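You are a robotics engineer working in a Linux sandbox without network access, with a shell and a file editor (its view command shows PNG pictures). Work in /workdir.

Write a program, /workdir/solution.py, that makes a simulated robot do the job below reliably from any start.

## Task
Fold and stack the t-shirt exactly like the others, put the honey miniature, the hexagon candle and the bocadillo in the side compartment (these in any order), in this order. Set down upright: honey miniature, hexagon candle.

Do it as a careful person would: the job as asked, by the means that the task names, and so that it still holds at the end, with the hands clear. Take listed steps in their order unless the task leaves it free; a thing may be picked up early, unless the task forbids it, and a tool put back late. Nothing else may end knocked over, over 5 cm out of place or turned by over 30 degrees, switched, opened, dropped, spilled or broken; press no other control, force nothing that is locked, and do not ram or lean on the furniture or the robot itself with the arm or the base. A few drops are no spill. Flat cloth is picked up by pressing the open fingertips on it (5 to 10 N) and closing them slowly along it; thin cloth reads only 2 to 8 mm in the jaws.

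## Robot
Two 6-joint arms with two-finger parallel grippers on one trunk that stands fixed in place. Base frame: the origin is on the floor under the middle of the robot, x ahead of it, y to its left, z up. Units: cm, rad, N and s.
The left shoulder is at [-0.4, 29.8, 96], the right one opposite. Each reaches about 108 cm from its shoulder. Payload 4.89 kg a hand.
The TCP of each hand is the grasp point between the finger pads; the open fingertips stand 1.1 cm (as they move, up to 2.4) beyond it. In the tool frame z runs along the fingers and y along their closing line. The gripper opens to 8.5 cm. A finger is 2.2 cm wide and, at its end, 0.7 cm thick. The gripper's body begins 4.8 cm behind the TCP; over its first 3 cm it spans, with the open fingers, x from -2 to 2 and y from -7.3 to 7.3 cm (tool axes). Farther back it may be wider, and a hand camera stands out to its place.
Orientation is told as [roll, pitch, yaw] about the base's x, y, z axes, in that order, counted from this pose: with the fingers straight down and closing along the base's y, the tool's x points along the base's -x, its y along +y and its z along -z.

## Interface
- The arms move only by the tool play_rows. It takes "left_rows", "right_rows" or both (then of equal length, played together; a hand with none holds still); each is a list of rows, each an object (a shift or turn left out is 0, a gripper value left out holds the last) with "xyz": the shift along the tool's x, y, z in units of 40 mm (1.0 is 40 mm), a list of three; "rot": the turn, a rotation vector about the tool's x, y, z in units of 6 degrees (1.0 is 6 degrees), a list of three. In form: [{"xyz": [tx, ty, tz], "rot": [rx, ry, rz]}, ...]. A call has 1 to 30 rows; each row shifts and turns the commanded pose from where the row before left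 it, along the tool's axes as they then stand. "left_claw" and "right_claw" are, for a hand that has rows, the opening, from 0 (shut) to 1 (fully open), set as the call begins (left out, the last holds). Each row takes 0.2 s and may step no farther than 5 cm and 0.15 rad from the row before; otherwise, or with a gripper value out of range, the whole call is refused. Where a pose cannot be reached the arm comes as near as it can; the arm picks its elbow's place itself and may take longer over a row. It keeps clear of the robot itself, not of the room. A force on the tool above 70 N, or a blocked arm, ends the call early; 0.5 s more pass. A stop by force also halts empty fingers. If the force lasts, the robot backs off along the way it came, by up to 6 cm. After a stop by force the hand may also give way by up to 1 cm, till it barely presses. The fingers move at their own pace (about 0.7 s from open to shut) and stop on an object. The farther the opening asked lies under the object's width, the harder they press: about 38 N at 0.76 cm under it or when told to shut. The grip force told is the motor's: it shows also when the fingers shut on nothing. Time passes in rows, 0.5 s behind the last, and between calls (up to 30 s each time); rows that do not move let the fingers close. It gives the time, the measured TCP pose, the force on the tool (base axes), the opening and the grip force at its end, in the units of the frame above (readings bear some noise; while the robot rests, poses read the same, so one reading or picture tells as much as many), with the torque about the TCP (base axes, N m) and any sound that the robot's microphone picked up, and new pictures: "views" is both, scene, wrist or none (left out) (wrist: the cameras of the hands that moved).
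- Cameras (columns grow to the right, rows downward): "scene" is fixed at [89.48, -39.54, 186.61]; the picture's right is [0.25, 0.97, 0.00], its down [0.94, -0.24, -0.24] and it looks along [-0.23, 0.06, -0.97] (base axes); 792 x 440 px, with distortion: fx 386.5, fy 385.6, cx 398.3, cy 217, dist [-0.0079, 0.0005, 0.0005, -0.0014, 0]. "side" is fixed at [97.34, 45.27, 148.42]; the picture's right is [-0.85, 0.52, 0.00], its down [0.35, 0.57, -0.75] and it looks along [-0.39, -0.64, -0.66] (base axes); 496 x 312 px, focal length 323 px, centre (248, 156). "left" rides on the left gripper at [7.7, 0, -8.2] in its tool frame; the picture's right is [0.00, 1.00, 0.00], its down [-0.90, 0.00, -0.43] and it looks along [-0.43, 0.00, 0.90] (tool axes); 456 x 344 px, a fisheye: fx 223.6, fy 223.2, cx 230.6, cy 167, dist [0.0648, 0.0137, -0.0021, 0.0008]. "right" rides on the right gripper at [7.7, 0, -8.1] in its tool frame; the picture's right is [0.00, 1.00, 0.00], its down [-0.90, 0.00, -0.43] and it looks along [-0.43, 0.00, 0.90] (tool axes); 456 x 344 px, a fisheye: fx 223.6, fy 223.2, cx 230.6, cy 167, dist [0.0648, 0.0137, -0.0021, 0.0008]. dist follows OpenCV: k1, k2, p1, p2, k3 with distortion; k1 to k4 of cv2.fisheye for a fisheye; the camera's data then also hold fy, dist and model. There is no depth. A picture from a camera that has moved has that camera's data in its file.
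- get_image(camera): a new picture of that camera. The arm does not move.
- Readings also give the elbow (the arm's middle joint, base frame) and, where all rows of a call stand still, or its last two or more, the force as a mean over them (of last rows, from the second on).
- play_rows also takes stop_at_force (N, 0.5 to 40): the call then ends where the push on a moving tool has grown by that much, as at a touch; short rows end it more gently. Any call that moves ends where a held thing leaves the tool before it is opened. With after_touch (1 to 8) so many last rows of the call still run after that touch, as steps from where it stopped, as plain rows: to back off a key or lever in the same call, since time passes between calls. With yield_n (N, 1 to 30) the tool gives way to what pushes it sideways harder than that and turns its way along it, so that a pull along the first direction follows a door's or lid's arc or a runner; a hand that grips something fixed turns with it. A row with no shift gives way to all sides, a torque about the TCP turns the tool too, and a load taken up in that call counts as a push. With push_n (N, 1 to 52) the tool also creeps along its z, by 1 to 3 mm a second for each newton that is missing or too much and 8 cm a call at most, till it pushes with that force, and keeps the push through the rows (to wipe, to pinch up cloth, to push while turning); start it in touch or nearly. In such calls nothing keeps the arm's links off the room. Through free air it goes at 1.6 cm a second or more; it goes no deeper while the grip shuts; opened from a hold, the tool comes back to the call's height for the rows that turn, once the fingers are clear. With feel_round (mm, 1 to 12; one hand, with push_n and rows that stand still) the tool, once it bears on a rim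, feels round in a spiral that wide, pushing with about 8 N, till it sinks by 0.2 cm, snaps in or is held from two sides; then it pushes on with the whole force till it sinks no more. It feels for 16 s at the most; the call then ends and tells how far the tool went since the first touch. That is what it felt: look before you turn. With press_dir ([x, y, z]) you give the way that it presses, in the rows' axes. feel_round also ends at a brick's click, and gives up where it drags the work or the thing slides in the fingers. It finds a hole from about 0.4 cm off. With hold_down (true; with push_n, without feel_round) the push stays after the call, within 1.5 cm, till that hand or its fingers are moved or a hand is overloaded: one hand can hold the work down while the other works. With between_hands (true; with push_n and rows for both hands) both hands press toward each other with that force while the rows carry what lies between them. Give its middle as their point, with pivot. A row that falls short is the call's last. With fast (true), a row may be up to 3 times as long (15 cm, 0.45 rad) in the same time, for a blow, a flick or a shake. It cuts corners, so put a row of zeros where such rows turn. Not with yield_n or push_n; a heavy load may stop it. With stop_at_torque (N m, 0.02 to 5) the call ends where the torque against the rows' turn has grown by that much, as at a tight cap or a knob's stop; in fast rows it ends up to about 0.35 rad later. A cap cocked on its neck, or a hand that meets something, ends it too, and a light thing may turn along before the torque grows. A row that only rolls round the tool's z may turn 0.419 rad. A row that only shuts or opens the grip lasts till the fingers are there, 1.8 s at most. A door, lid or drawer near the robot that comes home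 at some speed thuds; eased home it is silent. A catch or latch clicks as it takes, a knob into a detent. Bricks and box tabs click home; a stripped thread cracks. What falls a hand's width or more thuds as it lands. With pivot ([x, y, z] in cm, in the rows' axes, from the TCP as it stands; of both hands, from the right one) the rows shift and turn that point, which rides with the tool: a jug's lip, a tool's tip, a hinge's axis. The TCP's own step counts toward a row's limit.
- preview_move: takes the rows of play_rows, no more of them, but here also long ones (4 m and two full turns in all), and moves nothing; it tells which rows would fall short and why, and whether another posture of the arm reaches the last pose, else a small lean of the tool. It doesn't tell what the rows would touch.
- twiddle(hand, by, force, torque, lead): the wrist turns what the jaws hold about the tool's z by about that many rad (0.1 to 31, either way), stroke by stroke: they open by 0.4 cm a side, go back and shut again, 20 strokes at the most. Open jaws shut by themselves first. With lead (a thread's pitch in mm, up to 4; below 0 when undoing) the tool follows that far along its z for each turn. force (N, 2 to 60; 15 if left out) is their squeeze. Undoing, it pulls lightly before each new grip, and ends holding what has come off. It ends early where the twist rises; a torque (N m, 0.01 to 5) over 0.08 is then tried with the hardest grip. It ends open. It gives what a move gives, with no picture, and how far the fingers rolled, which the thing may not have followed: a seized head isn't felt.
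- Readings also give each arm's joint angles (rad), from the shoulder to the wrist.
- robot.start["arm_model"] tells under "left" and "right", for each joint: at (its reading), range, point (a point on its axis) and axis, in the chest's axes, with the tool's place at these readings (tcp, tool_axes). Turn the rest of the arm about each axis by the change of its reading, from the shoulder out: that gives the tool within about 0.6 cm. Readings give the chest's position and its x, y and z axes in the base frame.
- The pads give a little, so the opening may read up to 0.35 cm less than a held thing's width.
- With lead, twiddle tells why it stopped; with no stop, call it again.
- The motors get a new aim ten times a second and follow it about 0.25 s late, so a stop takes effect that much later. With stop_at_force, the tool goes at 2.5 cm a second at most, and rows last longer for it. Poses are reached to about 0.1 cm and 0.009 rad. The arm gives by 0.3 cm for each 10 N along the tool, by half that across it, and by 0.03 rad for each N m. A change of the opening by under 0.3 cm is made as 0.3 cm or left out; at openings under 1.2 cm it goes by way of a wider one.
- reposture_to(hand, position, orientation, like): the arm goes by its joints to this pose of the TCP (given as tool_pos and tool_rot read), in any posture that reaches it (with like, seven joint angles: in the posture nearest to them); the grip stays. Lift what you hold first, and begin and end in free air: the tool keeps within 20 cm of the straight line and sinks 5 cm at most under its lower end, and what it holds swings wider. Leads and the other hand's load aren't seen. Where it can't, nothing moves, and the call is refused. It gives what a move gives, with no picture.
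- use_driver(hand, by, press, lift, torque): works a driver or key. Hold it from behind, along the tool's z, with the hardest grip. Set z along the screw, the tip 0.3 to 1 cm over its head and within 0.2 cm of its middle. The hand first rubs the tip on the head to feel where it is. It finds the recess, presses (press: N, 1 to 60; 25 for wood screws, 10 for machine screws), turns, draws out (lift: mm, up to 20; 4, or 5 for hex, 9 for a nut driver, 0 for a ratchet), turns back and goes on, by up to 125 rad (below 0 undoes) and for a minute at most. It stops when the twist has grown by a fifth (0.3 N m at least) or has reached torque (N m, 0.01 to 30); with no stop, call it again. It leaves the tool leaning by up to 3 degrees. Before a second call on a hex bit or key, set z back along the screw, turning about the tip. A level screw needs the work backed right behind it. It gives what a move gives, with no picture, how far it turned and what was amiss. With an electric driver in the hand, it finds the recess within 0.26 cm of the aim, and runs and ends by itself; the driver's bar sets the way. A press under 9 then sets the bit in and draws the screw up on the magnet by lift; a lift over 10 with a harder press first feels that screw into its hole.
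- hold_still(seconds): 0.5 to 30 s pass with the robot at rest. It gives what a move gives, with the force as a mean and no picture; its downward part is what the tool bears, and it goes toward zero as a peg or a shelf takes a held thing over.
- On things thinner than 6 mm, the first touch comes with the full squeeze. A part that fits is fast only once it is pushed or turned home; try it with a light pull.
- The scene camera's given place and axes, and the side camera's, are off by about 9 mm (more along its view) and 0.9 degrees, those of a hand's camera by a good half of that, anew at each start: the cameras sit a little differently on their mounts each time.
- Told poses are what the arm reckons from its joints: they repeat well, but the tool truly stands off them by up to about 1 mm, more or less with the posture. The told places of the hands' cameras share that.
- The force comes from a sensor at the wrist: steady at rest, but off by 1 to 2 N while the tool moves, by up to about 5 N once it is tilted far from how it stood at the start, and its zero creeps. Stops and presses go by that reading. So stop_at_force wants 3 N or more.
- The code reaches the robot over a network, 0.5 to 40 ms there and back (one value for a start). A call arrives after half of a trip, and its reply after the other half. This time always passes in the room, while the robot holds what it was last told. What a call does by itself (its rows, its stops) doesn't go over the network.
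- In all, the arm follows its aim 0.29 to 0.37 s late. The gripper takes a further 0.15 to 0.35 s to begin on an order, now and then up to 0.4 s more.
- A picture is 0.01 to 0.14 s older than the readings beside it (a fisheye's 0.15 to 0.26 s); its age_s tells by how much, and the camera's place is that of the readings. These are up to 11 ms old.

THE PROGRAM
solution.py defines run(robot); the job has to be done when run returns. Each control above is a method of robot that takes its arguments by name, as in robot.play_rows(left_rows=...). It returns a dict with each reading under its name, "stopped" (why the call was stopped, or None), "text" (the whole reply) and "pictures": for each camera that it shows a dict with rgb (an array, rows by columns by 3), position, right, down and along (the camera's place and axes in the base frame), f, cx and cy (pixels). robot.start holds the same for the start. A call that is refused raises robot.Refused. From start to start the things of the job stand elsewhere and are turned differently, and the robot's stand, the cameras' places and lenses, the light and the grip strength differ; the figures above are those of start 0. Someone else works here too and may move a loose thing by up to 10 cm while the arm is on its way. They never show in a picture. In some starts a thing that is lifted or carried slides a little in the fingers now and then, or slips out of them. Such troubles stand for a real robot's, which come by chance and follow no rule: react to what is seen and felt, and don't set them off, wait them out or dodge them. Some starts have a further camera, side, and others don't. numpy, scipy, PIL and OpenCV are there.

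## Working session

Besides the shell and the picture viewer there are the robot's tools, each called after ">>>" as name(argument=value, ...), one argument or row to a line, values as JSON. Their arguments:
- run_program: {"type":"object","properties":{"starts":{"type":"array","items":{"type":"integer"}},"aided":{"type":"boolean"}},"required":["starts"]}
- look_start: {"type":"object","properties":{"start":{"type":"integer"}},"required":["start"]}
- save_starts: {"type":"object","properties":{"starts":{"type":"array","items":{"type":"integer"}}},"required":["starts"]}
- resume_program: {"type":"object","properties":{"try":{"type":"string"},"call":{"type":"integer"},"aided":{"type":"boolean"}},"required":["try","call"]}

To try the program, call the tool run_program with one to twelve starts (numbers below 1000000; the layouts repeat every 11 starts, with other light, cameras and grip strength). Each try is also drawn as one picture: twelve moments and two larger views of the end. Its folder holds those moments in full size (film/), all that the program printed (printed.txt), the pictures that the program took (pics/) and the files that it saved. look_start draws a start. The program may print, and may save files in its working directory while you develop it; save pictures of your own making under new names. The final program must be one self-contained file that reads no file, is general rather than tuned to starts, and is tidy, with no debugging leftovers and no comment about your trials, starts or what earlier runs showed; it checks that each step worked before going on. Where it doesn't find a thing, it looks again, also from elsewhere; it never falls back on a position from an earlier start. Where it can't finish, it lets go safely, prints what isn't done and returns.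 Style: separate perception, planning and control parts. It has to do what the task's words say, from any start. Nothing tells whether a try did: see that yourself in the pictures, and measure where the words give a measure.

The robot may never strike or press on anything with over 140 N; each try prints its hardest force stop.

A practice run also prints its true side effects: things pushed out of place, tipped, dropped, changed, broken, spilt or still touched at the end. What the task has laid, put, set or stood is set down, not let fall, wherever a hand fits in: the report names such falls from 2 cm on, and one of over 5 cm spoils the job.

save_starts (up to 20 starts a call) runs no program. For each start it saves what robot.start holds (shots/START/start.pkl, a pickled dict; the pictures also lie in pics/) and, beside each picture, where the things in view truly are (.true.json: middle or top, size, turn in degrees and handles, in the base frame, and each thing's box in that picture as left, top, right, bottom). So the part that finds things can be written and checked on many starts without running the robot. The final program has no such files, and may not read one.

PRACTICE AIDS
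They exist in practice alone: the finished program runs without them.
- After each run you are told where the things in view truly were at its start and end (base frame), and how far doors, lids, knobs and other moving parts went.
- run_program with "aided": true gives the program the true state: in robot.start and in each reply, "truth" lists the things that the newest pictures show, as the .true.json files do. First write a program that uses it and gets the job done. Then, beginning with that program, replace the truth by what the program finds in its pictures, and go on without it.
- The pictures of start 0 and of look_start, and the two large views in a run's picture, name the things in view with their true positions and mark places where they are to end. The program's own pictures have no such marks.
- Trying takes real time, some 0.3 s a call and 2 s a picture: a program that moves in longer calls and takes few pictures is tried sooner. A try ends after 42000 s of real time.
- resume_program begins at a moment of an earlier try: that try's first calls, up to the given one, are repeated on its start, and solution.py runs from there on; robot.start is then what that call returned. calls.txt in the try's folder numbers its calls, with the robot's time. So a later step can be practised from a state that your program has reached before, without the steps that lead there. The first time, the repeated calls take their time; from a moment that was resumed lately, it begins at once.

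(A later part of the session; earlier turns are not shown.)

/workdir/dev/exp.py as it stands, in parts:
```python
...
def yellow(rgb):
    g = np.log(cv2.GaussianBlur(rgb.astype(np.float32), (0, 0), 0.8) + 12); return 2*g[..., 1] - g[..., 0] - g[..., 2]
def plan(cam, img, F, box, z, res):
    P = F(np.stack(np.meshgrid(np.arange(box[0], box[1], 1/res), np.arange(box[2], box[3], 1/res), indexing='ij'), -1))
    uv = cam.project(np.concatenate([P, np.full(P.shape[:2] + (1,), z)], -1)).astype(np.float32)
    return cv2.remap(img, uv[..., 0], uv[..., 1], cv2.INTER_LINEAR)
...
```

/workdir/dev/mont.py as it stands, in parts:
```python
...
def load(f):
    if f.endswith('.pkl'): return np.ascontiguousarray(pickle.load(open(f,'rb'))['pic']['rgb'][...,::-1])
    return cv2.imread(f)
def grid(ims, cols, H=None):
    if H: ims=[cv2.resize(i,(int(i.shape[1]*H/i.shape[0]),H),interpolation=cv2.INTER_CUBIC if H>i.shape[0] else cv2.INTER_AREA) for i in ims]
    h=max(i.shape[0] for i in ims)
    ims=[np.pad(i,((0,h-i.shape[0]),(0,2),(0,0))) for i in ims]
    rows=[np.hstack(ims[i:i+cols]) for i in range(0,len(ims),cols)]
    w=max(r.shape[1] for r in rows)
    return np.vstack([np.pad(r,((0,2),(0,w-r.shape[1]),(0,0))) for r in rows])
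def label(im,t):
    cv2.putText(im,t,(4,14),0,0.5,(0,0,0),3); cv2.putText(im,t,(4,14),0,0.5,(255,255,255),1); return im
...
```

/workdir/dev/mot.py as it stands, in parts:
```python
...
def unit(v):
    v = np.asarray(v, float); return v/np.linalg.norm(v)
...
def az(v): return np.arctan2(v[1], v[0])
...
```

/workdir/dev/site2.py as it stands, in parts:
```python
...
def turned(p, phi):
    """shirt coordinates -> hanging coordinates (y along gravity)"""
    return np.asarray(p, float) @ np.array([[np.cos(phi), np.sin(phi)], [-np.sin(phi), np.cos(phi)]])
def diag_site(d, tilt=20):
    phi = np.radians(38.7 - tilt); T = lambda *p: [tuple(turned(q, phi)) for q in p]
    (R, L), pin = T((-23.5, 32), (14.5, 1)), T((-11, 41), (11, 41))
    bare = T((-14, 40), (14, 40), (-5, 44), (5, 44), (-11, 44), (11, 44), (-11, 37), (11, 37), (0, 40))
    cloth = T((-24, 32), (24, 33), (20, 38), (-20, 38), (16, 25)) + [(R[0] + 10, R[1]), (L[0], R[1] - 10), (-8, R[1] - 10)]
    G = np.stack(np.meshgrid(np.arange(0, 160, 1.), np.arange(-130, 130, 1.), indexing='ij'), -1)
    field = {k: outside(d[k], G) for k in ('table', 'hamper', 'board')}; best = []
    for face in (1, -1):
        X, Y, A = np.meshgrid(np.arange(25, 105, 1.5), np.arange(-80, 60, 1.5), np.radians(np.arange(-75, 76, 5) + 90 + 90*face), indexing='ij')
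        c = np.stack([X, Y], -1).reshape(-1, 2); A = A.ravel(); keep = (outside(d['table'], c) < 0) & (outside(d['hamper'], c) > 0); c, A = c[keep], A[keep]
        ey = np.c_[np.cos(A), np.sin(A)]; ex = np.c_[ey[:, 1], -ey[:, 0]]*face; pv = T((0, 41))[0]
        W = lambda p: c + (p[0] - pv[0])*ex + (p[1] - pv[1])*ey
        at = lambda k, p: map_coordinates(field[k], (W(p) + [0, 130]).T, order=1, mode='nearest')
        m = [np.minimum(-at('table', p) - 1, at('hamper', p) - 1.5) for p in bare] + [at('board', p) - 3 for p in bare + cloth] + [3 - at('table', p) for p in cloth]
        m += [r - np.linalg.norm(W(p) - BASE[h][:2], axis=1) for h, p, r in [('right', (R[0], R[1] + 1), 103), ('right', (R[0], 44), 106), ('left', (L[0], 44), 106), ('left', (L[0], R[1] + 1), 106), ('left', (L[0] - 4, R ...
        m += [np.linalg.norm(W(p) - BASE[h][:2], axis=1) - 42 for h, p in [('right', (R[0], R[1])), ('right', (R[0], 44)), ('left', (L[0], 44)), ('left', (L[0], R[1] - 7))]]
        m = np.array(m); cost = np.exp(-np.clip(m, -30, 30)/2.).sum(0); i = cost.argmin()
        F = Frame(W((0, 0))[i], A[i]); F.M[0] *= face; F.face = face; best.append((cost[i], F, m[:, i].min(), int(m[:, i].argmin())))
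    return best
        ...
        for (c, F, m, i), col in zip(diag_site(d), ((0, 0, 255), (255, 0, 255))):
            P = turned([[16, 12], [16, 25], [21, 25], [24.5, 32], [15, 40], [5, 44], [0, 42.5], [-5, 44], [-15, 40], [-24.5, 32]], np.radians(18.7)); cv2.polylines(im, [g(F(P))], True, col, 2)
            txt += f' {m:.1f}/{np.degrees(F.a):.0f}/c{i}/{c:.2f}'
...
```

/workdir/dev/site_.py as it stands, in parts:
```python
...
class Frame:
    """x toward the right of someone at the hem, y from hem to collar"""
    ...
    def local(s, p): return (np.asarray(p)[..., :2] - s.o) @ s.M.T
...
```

View /workdir/v/a.png

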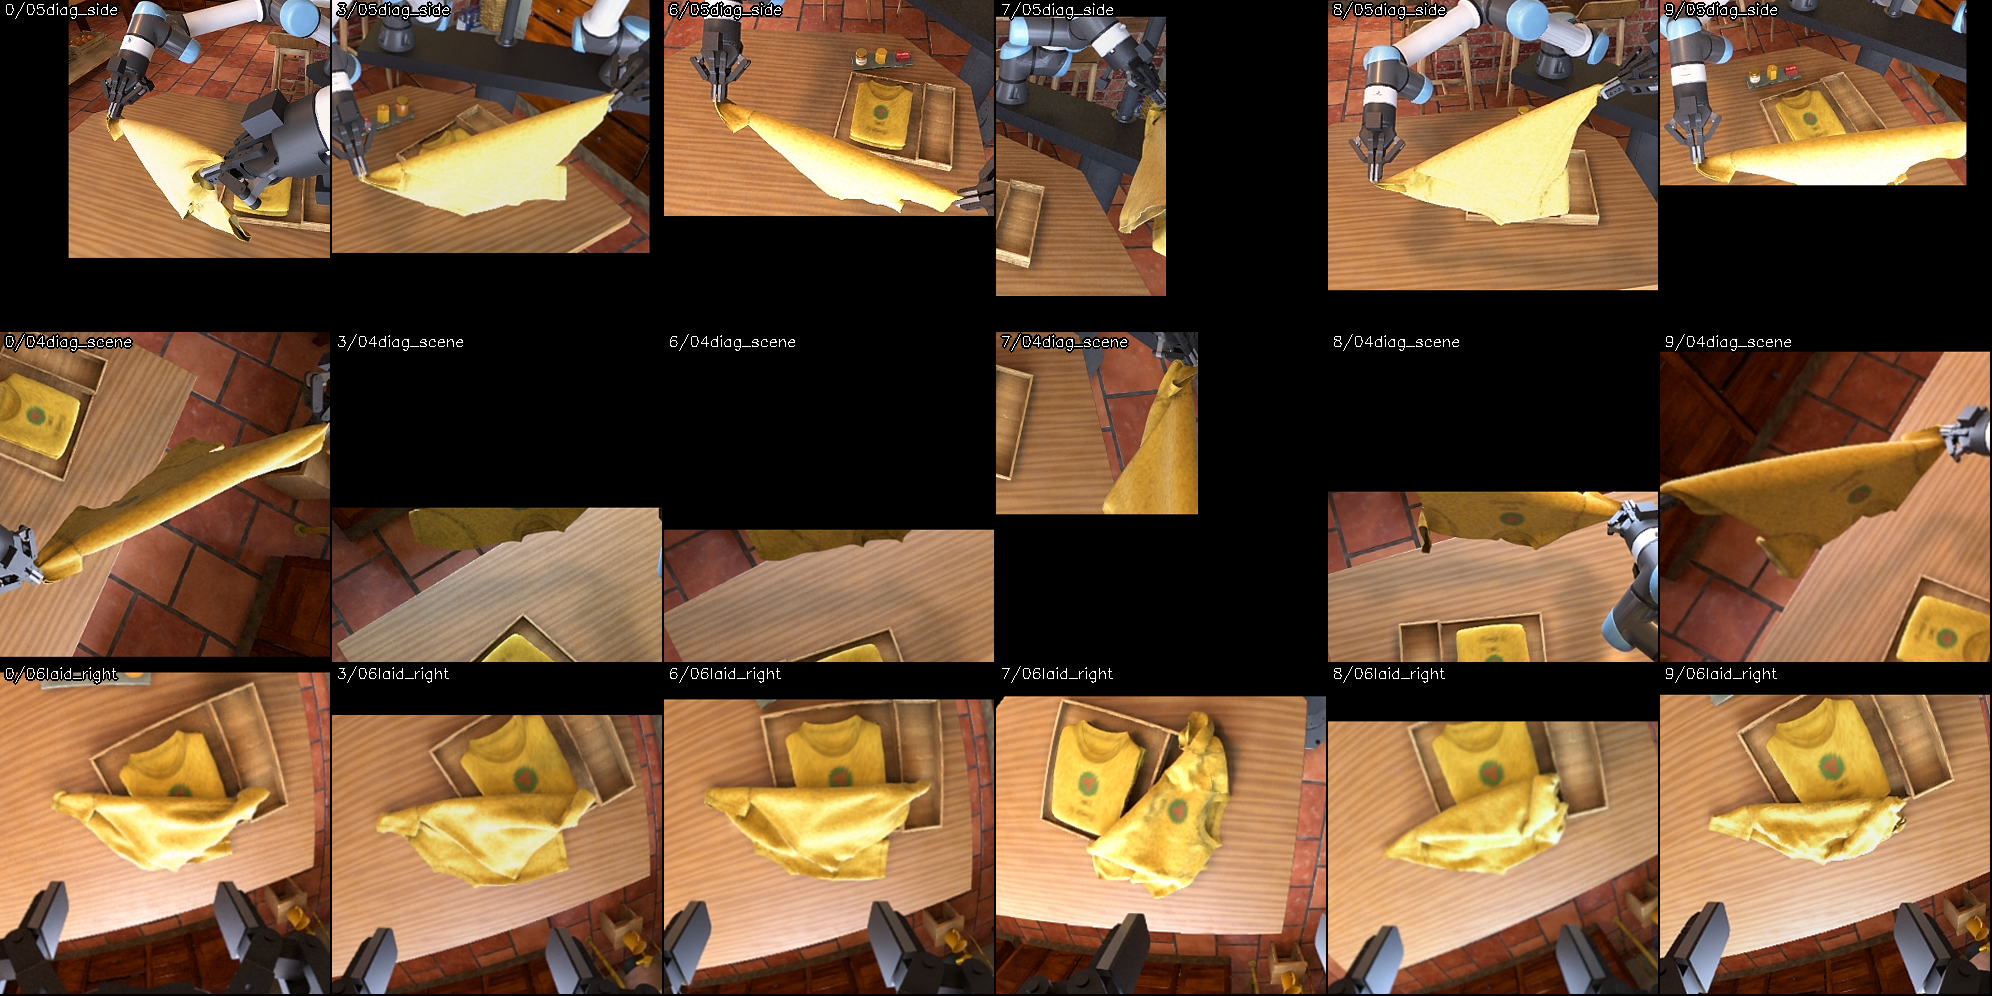

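```bash
cd /workdir/dev
cat > t15.py <<'E'
from sheet import *
import exp
from scipy.ndimage import binary_fill_holes
im=np.full((500,1200,3),255,np.uint8)
for s,col,guess in ((3,(0,0,255),None),(14,(0,160,0),None),(6,(255,0,0),None),(7,(0,160,200),None),(10,(160,0,160),None)):
    d=pickle.load(open(glob.glob(f'/workdir/runs/009_start{s}/*laid_*.pkl')[0],'rb')); F=Frame(*d['frame']); F.M[0]*= 1 if s in(7,10) else -1
    t=[t for t in d['truth'] if t['name']=='yellow t-shirt'][0]; n=F.local(np.array(t['neck'])); C=Cam(d['pic'])
    Y=exp.plan(C,exp.yellow(C.rgb),F,(-30,30,10,50),74.8,10); m=binary_fill_holes(Y>.33).astype(np.uint8)
    c=max(cv2.findContours(m,0,1)[0],key=len)[:,0,::-1]/10+[-30,10]
    pk=[c[(abs(c[:,0]-n[0]-sg*5)<1.8)&(c[:,1]>n[1]-3)] for sg in(-1,1)]; pk=[p[(p[:,1]+sg*.1*p[:,0]).argmax()] for p,sg in zip(pk,(-1,1))]
    o=(pk[0]+pk[1])/2; e=unit(pk[1]-pk[0]); q=(c-o)@np.array([e,[-e[1],e[0]]]).T; print(s,n,o,np.linalg.norm(pk[1]-pk[0]).round(1),np.degrees(az(e)).round(), (F.local(np.array(t['own_corners']))-o)@np.array([e,[-e[1],e[0]]]).T)
    for p in q: cv2.circle(im,(int(600+p[0]*20),int(40-p[1]*20)),1,col,-1)
for x in range(-30,31,5):
    for y in range(0,-25,-5): cv2.drawMarker(im,(600+x*20,40-y*20),(0,0,0),0,6)
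H=[label(load(f),f.split('start')[1][:-9]) for s in (0,1,4,5,7,10) for f in sorted(glob.glob(f'/workdir/runs/009_start{s}/*hang*'))]
cv2.imwrite('../v/a.png',grid([im,grid([h[::-1,::-1] for h in H],6,230)],1))
E
python t15.py
```

```text
3 [-2.4 39.2] [-2.7 40.7] 10.4 1.0 [[ 12.7  -8.6]
 [ 16.7 -28.7]
 [ 23.3 -13.4]
 [-20.5  -6.5]]
14 [-2.5 40. ] [-2.8 41.1] 10.6 2.0 [[ 13.5  -6. ]
 [ 15.4 -33.9]
 [ 23.7 -12.4]
 [-20.8  -6.7]]
6 [-2.9 39.2] [-4.7 39.4] 9.9 0.0 [[ 14.1  -6.5]
 [ 17.2 -33.3]
 [ 24.7 -11.2]
 [-18.7  -5.7]]
7 [-3.7 33.8] [-4.4 35. ] 10.6 -9.0 [[ 12.4  -4. ]
 [ 20.2 -28.6]
 [ 22.2 -12.7]
 [-18.5  -9.1]]
10 [-1.6 36.8] [-2.4 37.1] 10.5 0.0 [[  8.9  -8.4]
 [ 19.3 -25.7]
 [ 20.3 -11.7]
 [-21.3  -5.7]]
```

View /workdir/v/a.png

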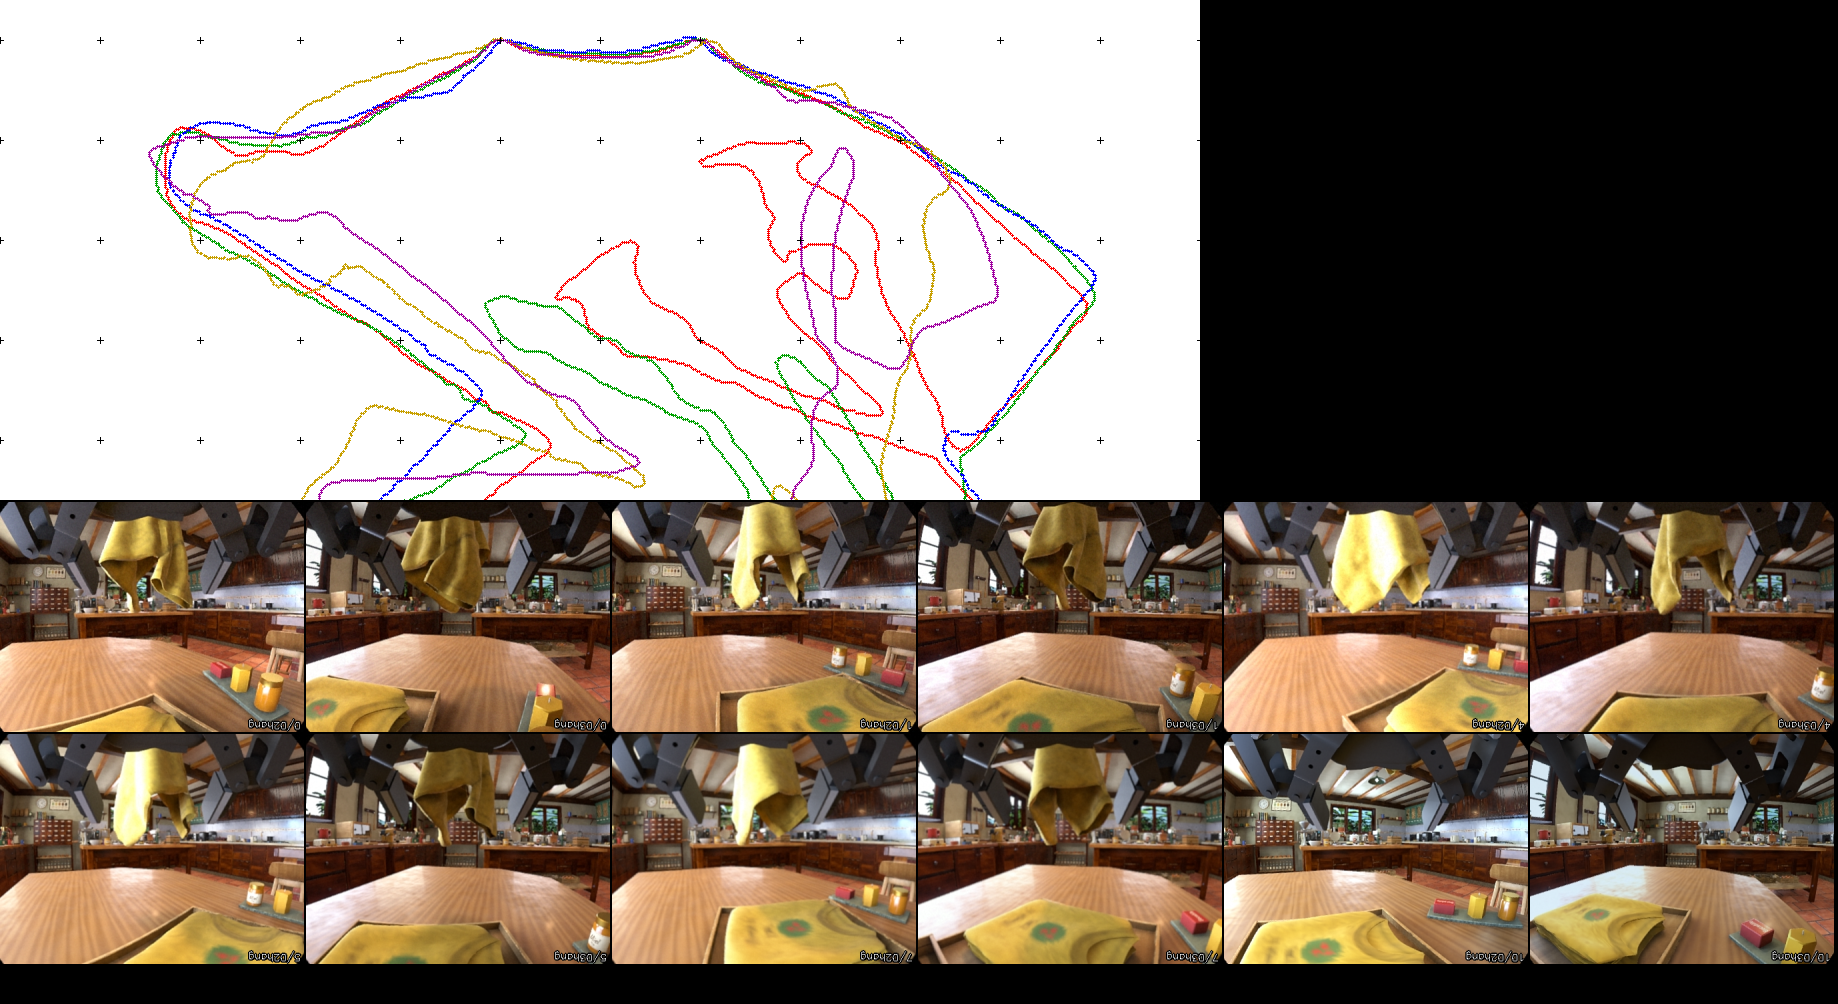

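```bash
cd /workdir/dev; cp exp.py exp9.py; python - <<'E'
s=open('site2.py').read()
a=s.index("def diag_site"); b=s.index("    G = np.stack")
s=s[:a]+'''def diag_site(d, tilt=5):
    phi = np.radians(38.7 - tilt); T = lambda *p: [tuple(turned(q, phi)) for q in p]
    (R, L), pin = T((-23, 33), (15, 2)), T((-12, 39), (12, 39))
    bare = T((-14, 38), (14, 38), (-5, 44), (5, 44), (-11, 42), (11, 42), (-11, 34), (11, 34), (0, 38))
    cloth = T((-24, 32), (24, 31), (20, 35), (-20, 35), (16, 22), (15, 2), (5, 9), (-5, 17), (-15, 25))
'''+s[b:]
s=s.replace("[('right', (R[0], R[1] + 1), 103), ('right', (R[0], 44), 106), ('left', (L[0], 44), 106), ('left', (L[0], R[1] + 1), 106), ('left', (L[0] - 4, R[1] - 7), 104), ('right', pin[0], 100), ('left', pin[1], 100)]","[('right', R, 103), ('right', (R[0], R[1] + 26), 107), ('left', (L[0], R[1] + 26), 107), ('left', L, 103), ('right', pin[0], 100), ('left', pin[1], 100)]")
s=s.replace("[('right', (R[0], R[1])), ('right', (R[0], 44)), ('left', (L[0], 44)), ('left', (L[0], R[1] - 7))]","[('right', R), ('right', (R[0], R[1] + 26)), ('left', (L[0], R[1] + 26)), ('left', L)]").replace("- 42 for h","- 38 for h")
s=s.replace("[[16, 12], [16, 25]","[[15, 2], [16, 25]").replace("np.radians(18.7))","np.radians(33.7))")
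open('site2.py','w').write(s)
E
python site2.py
```

```text
(no output)
```

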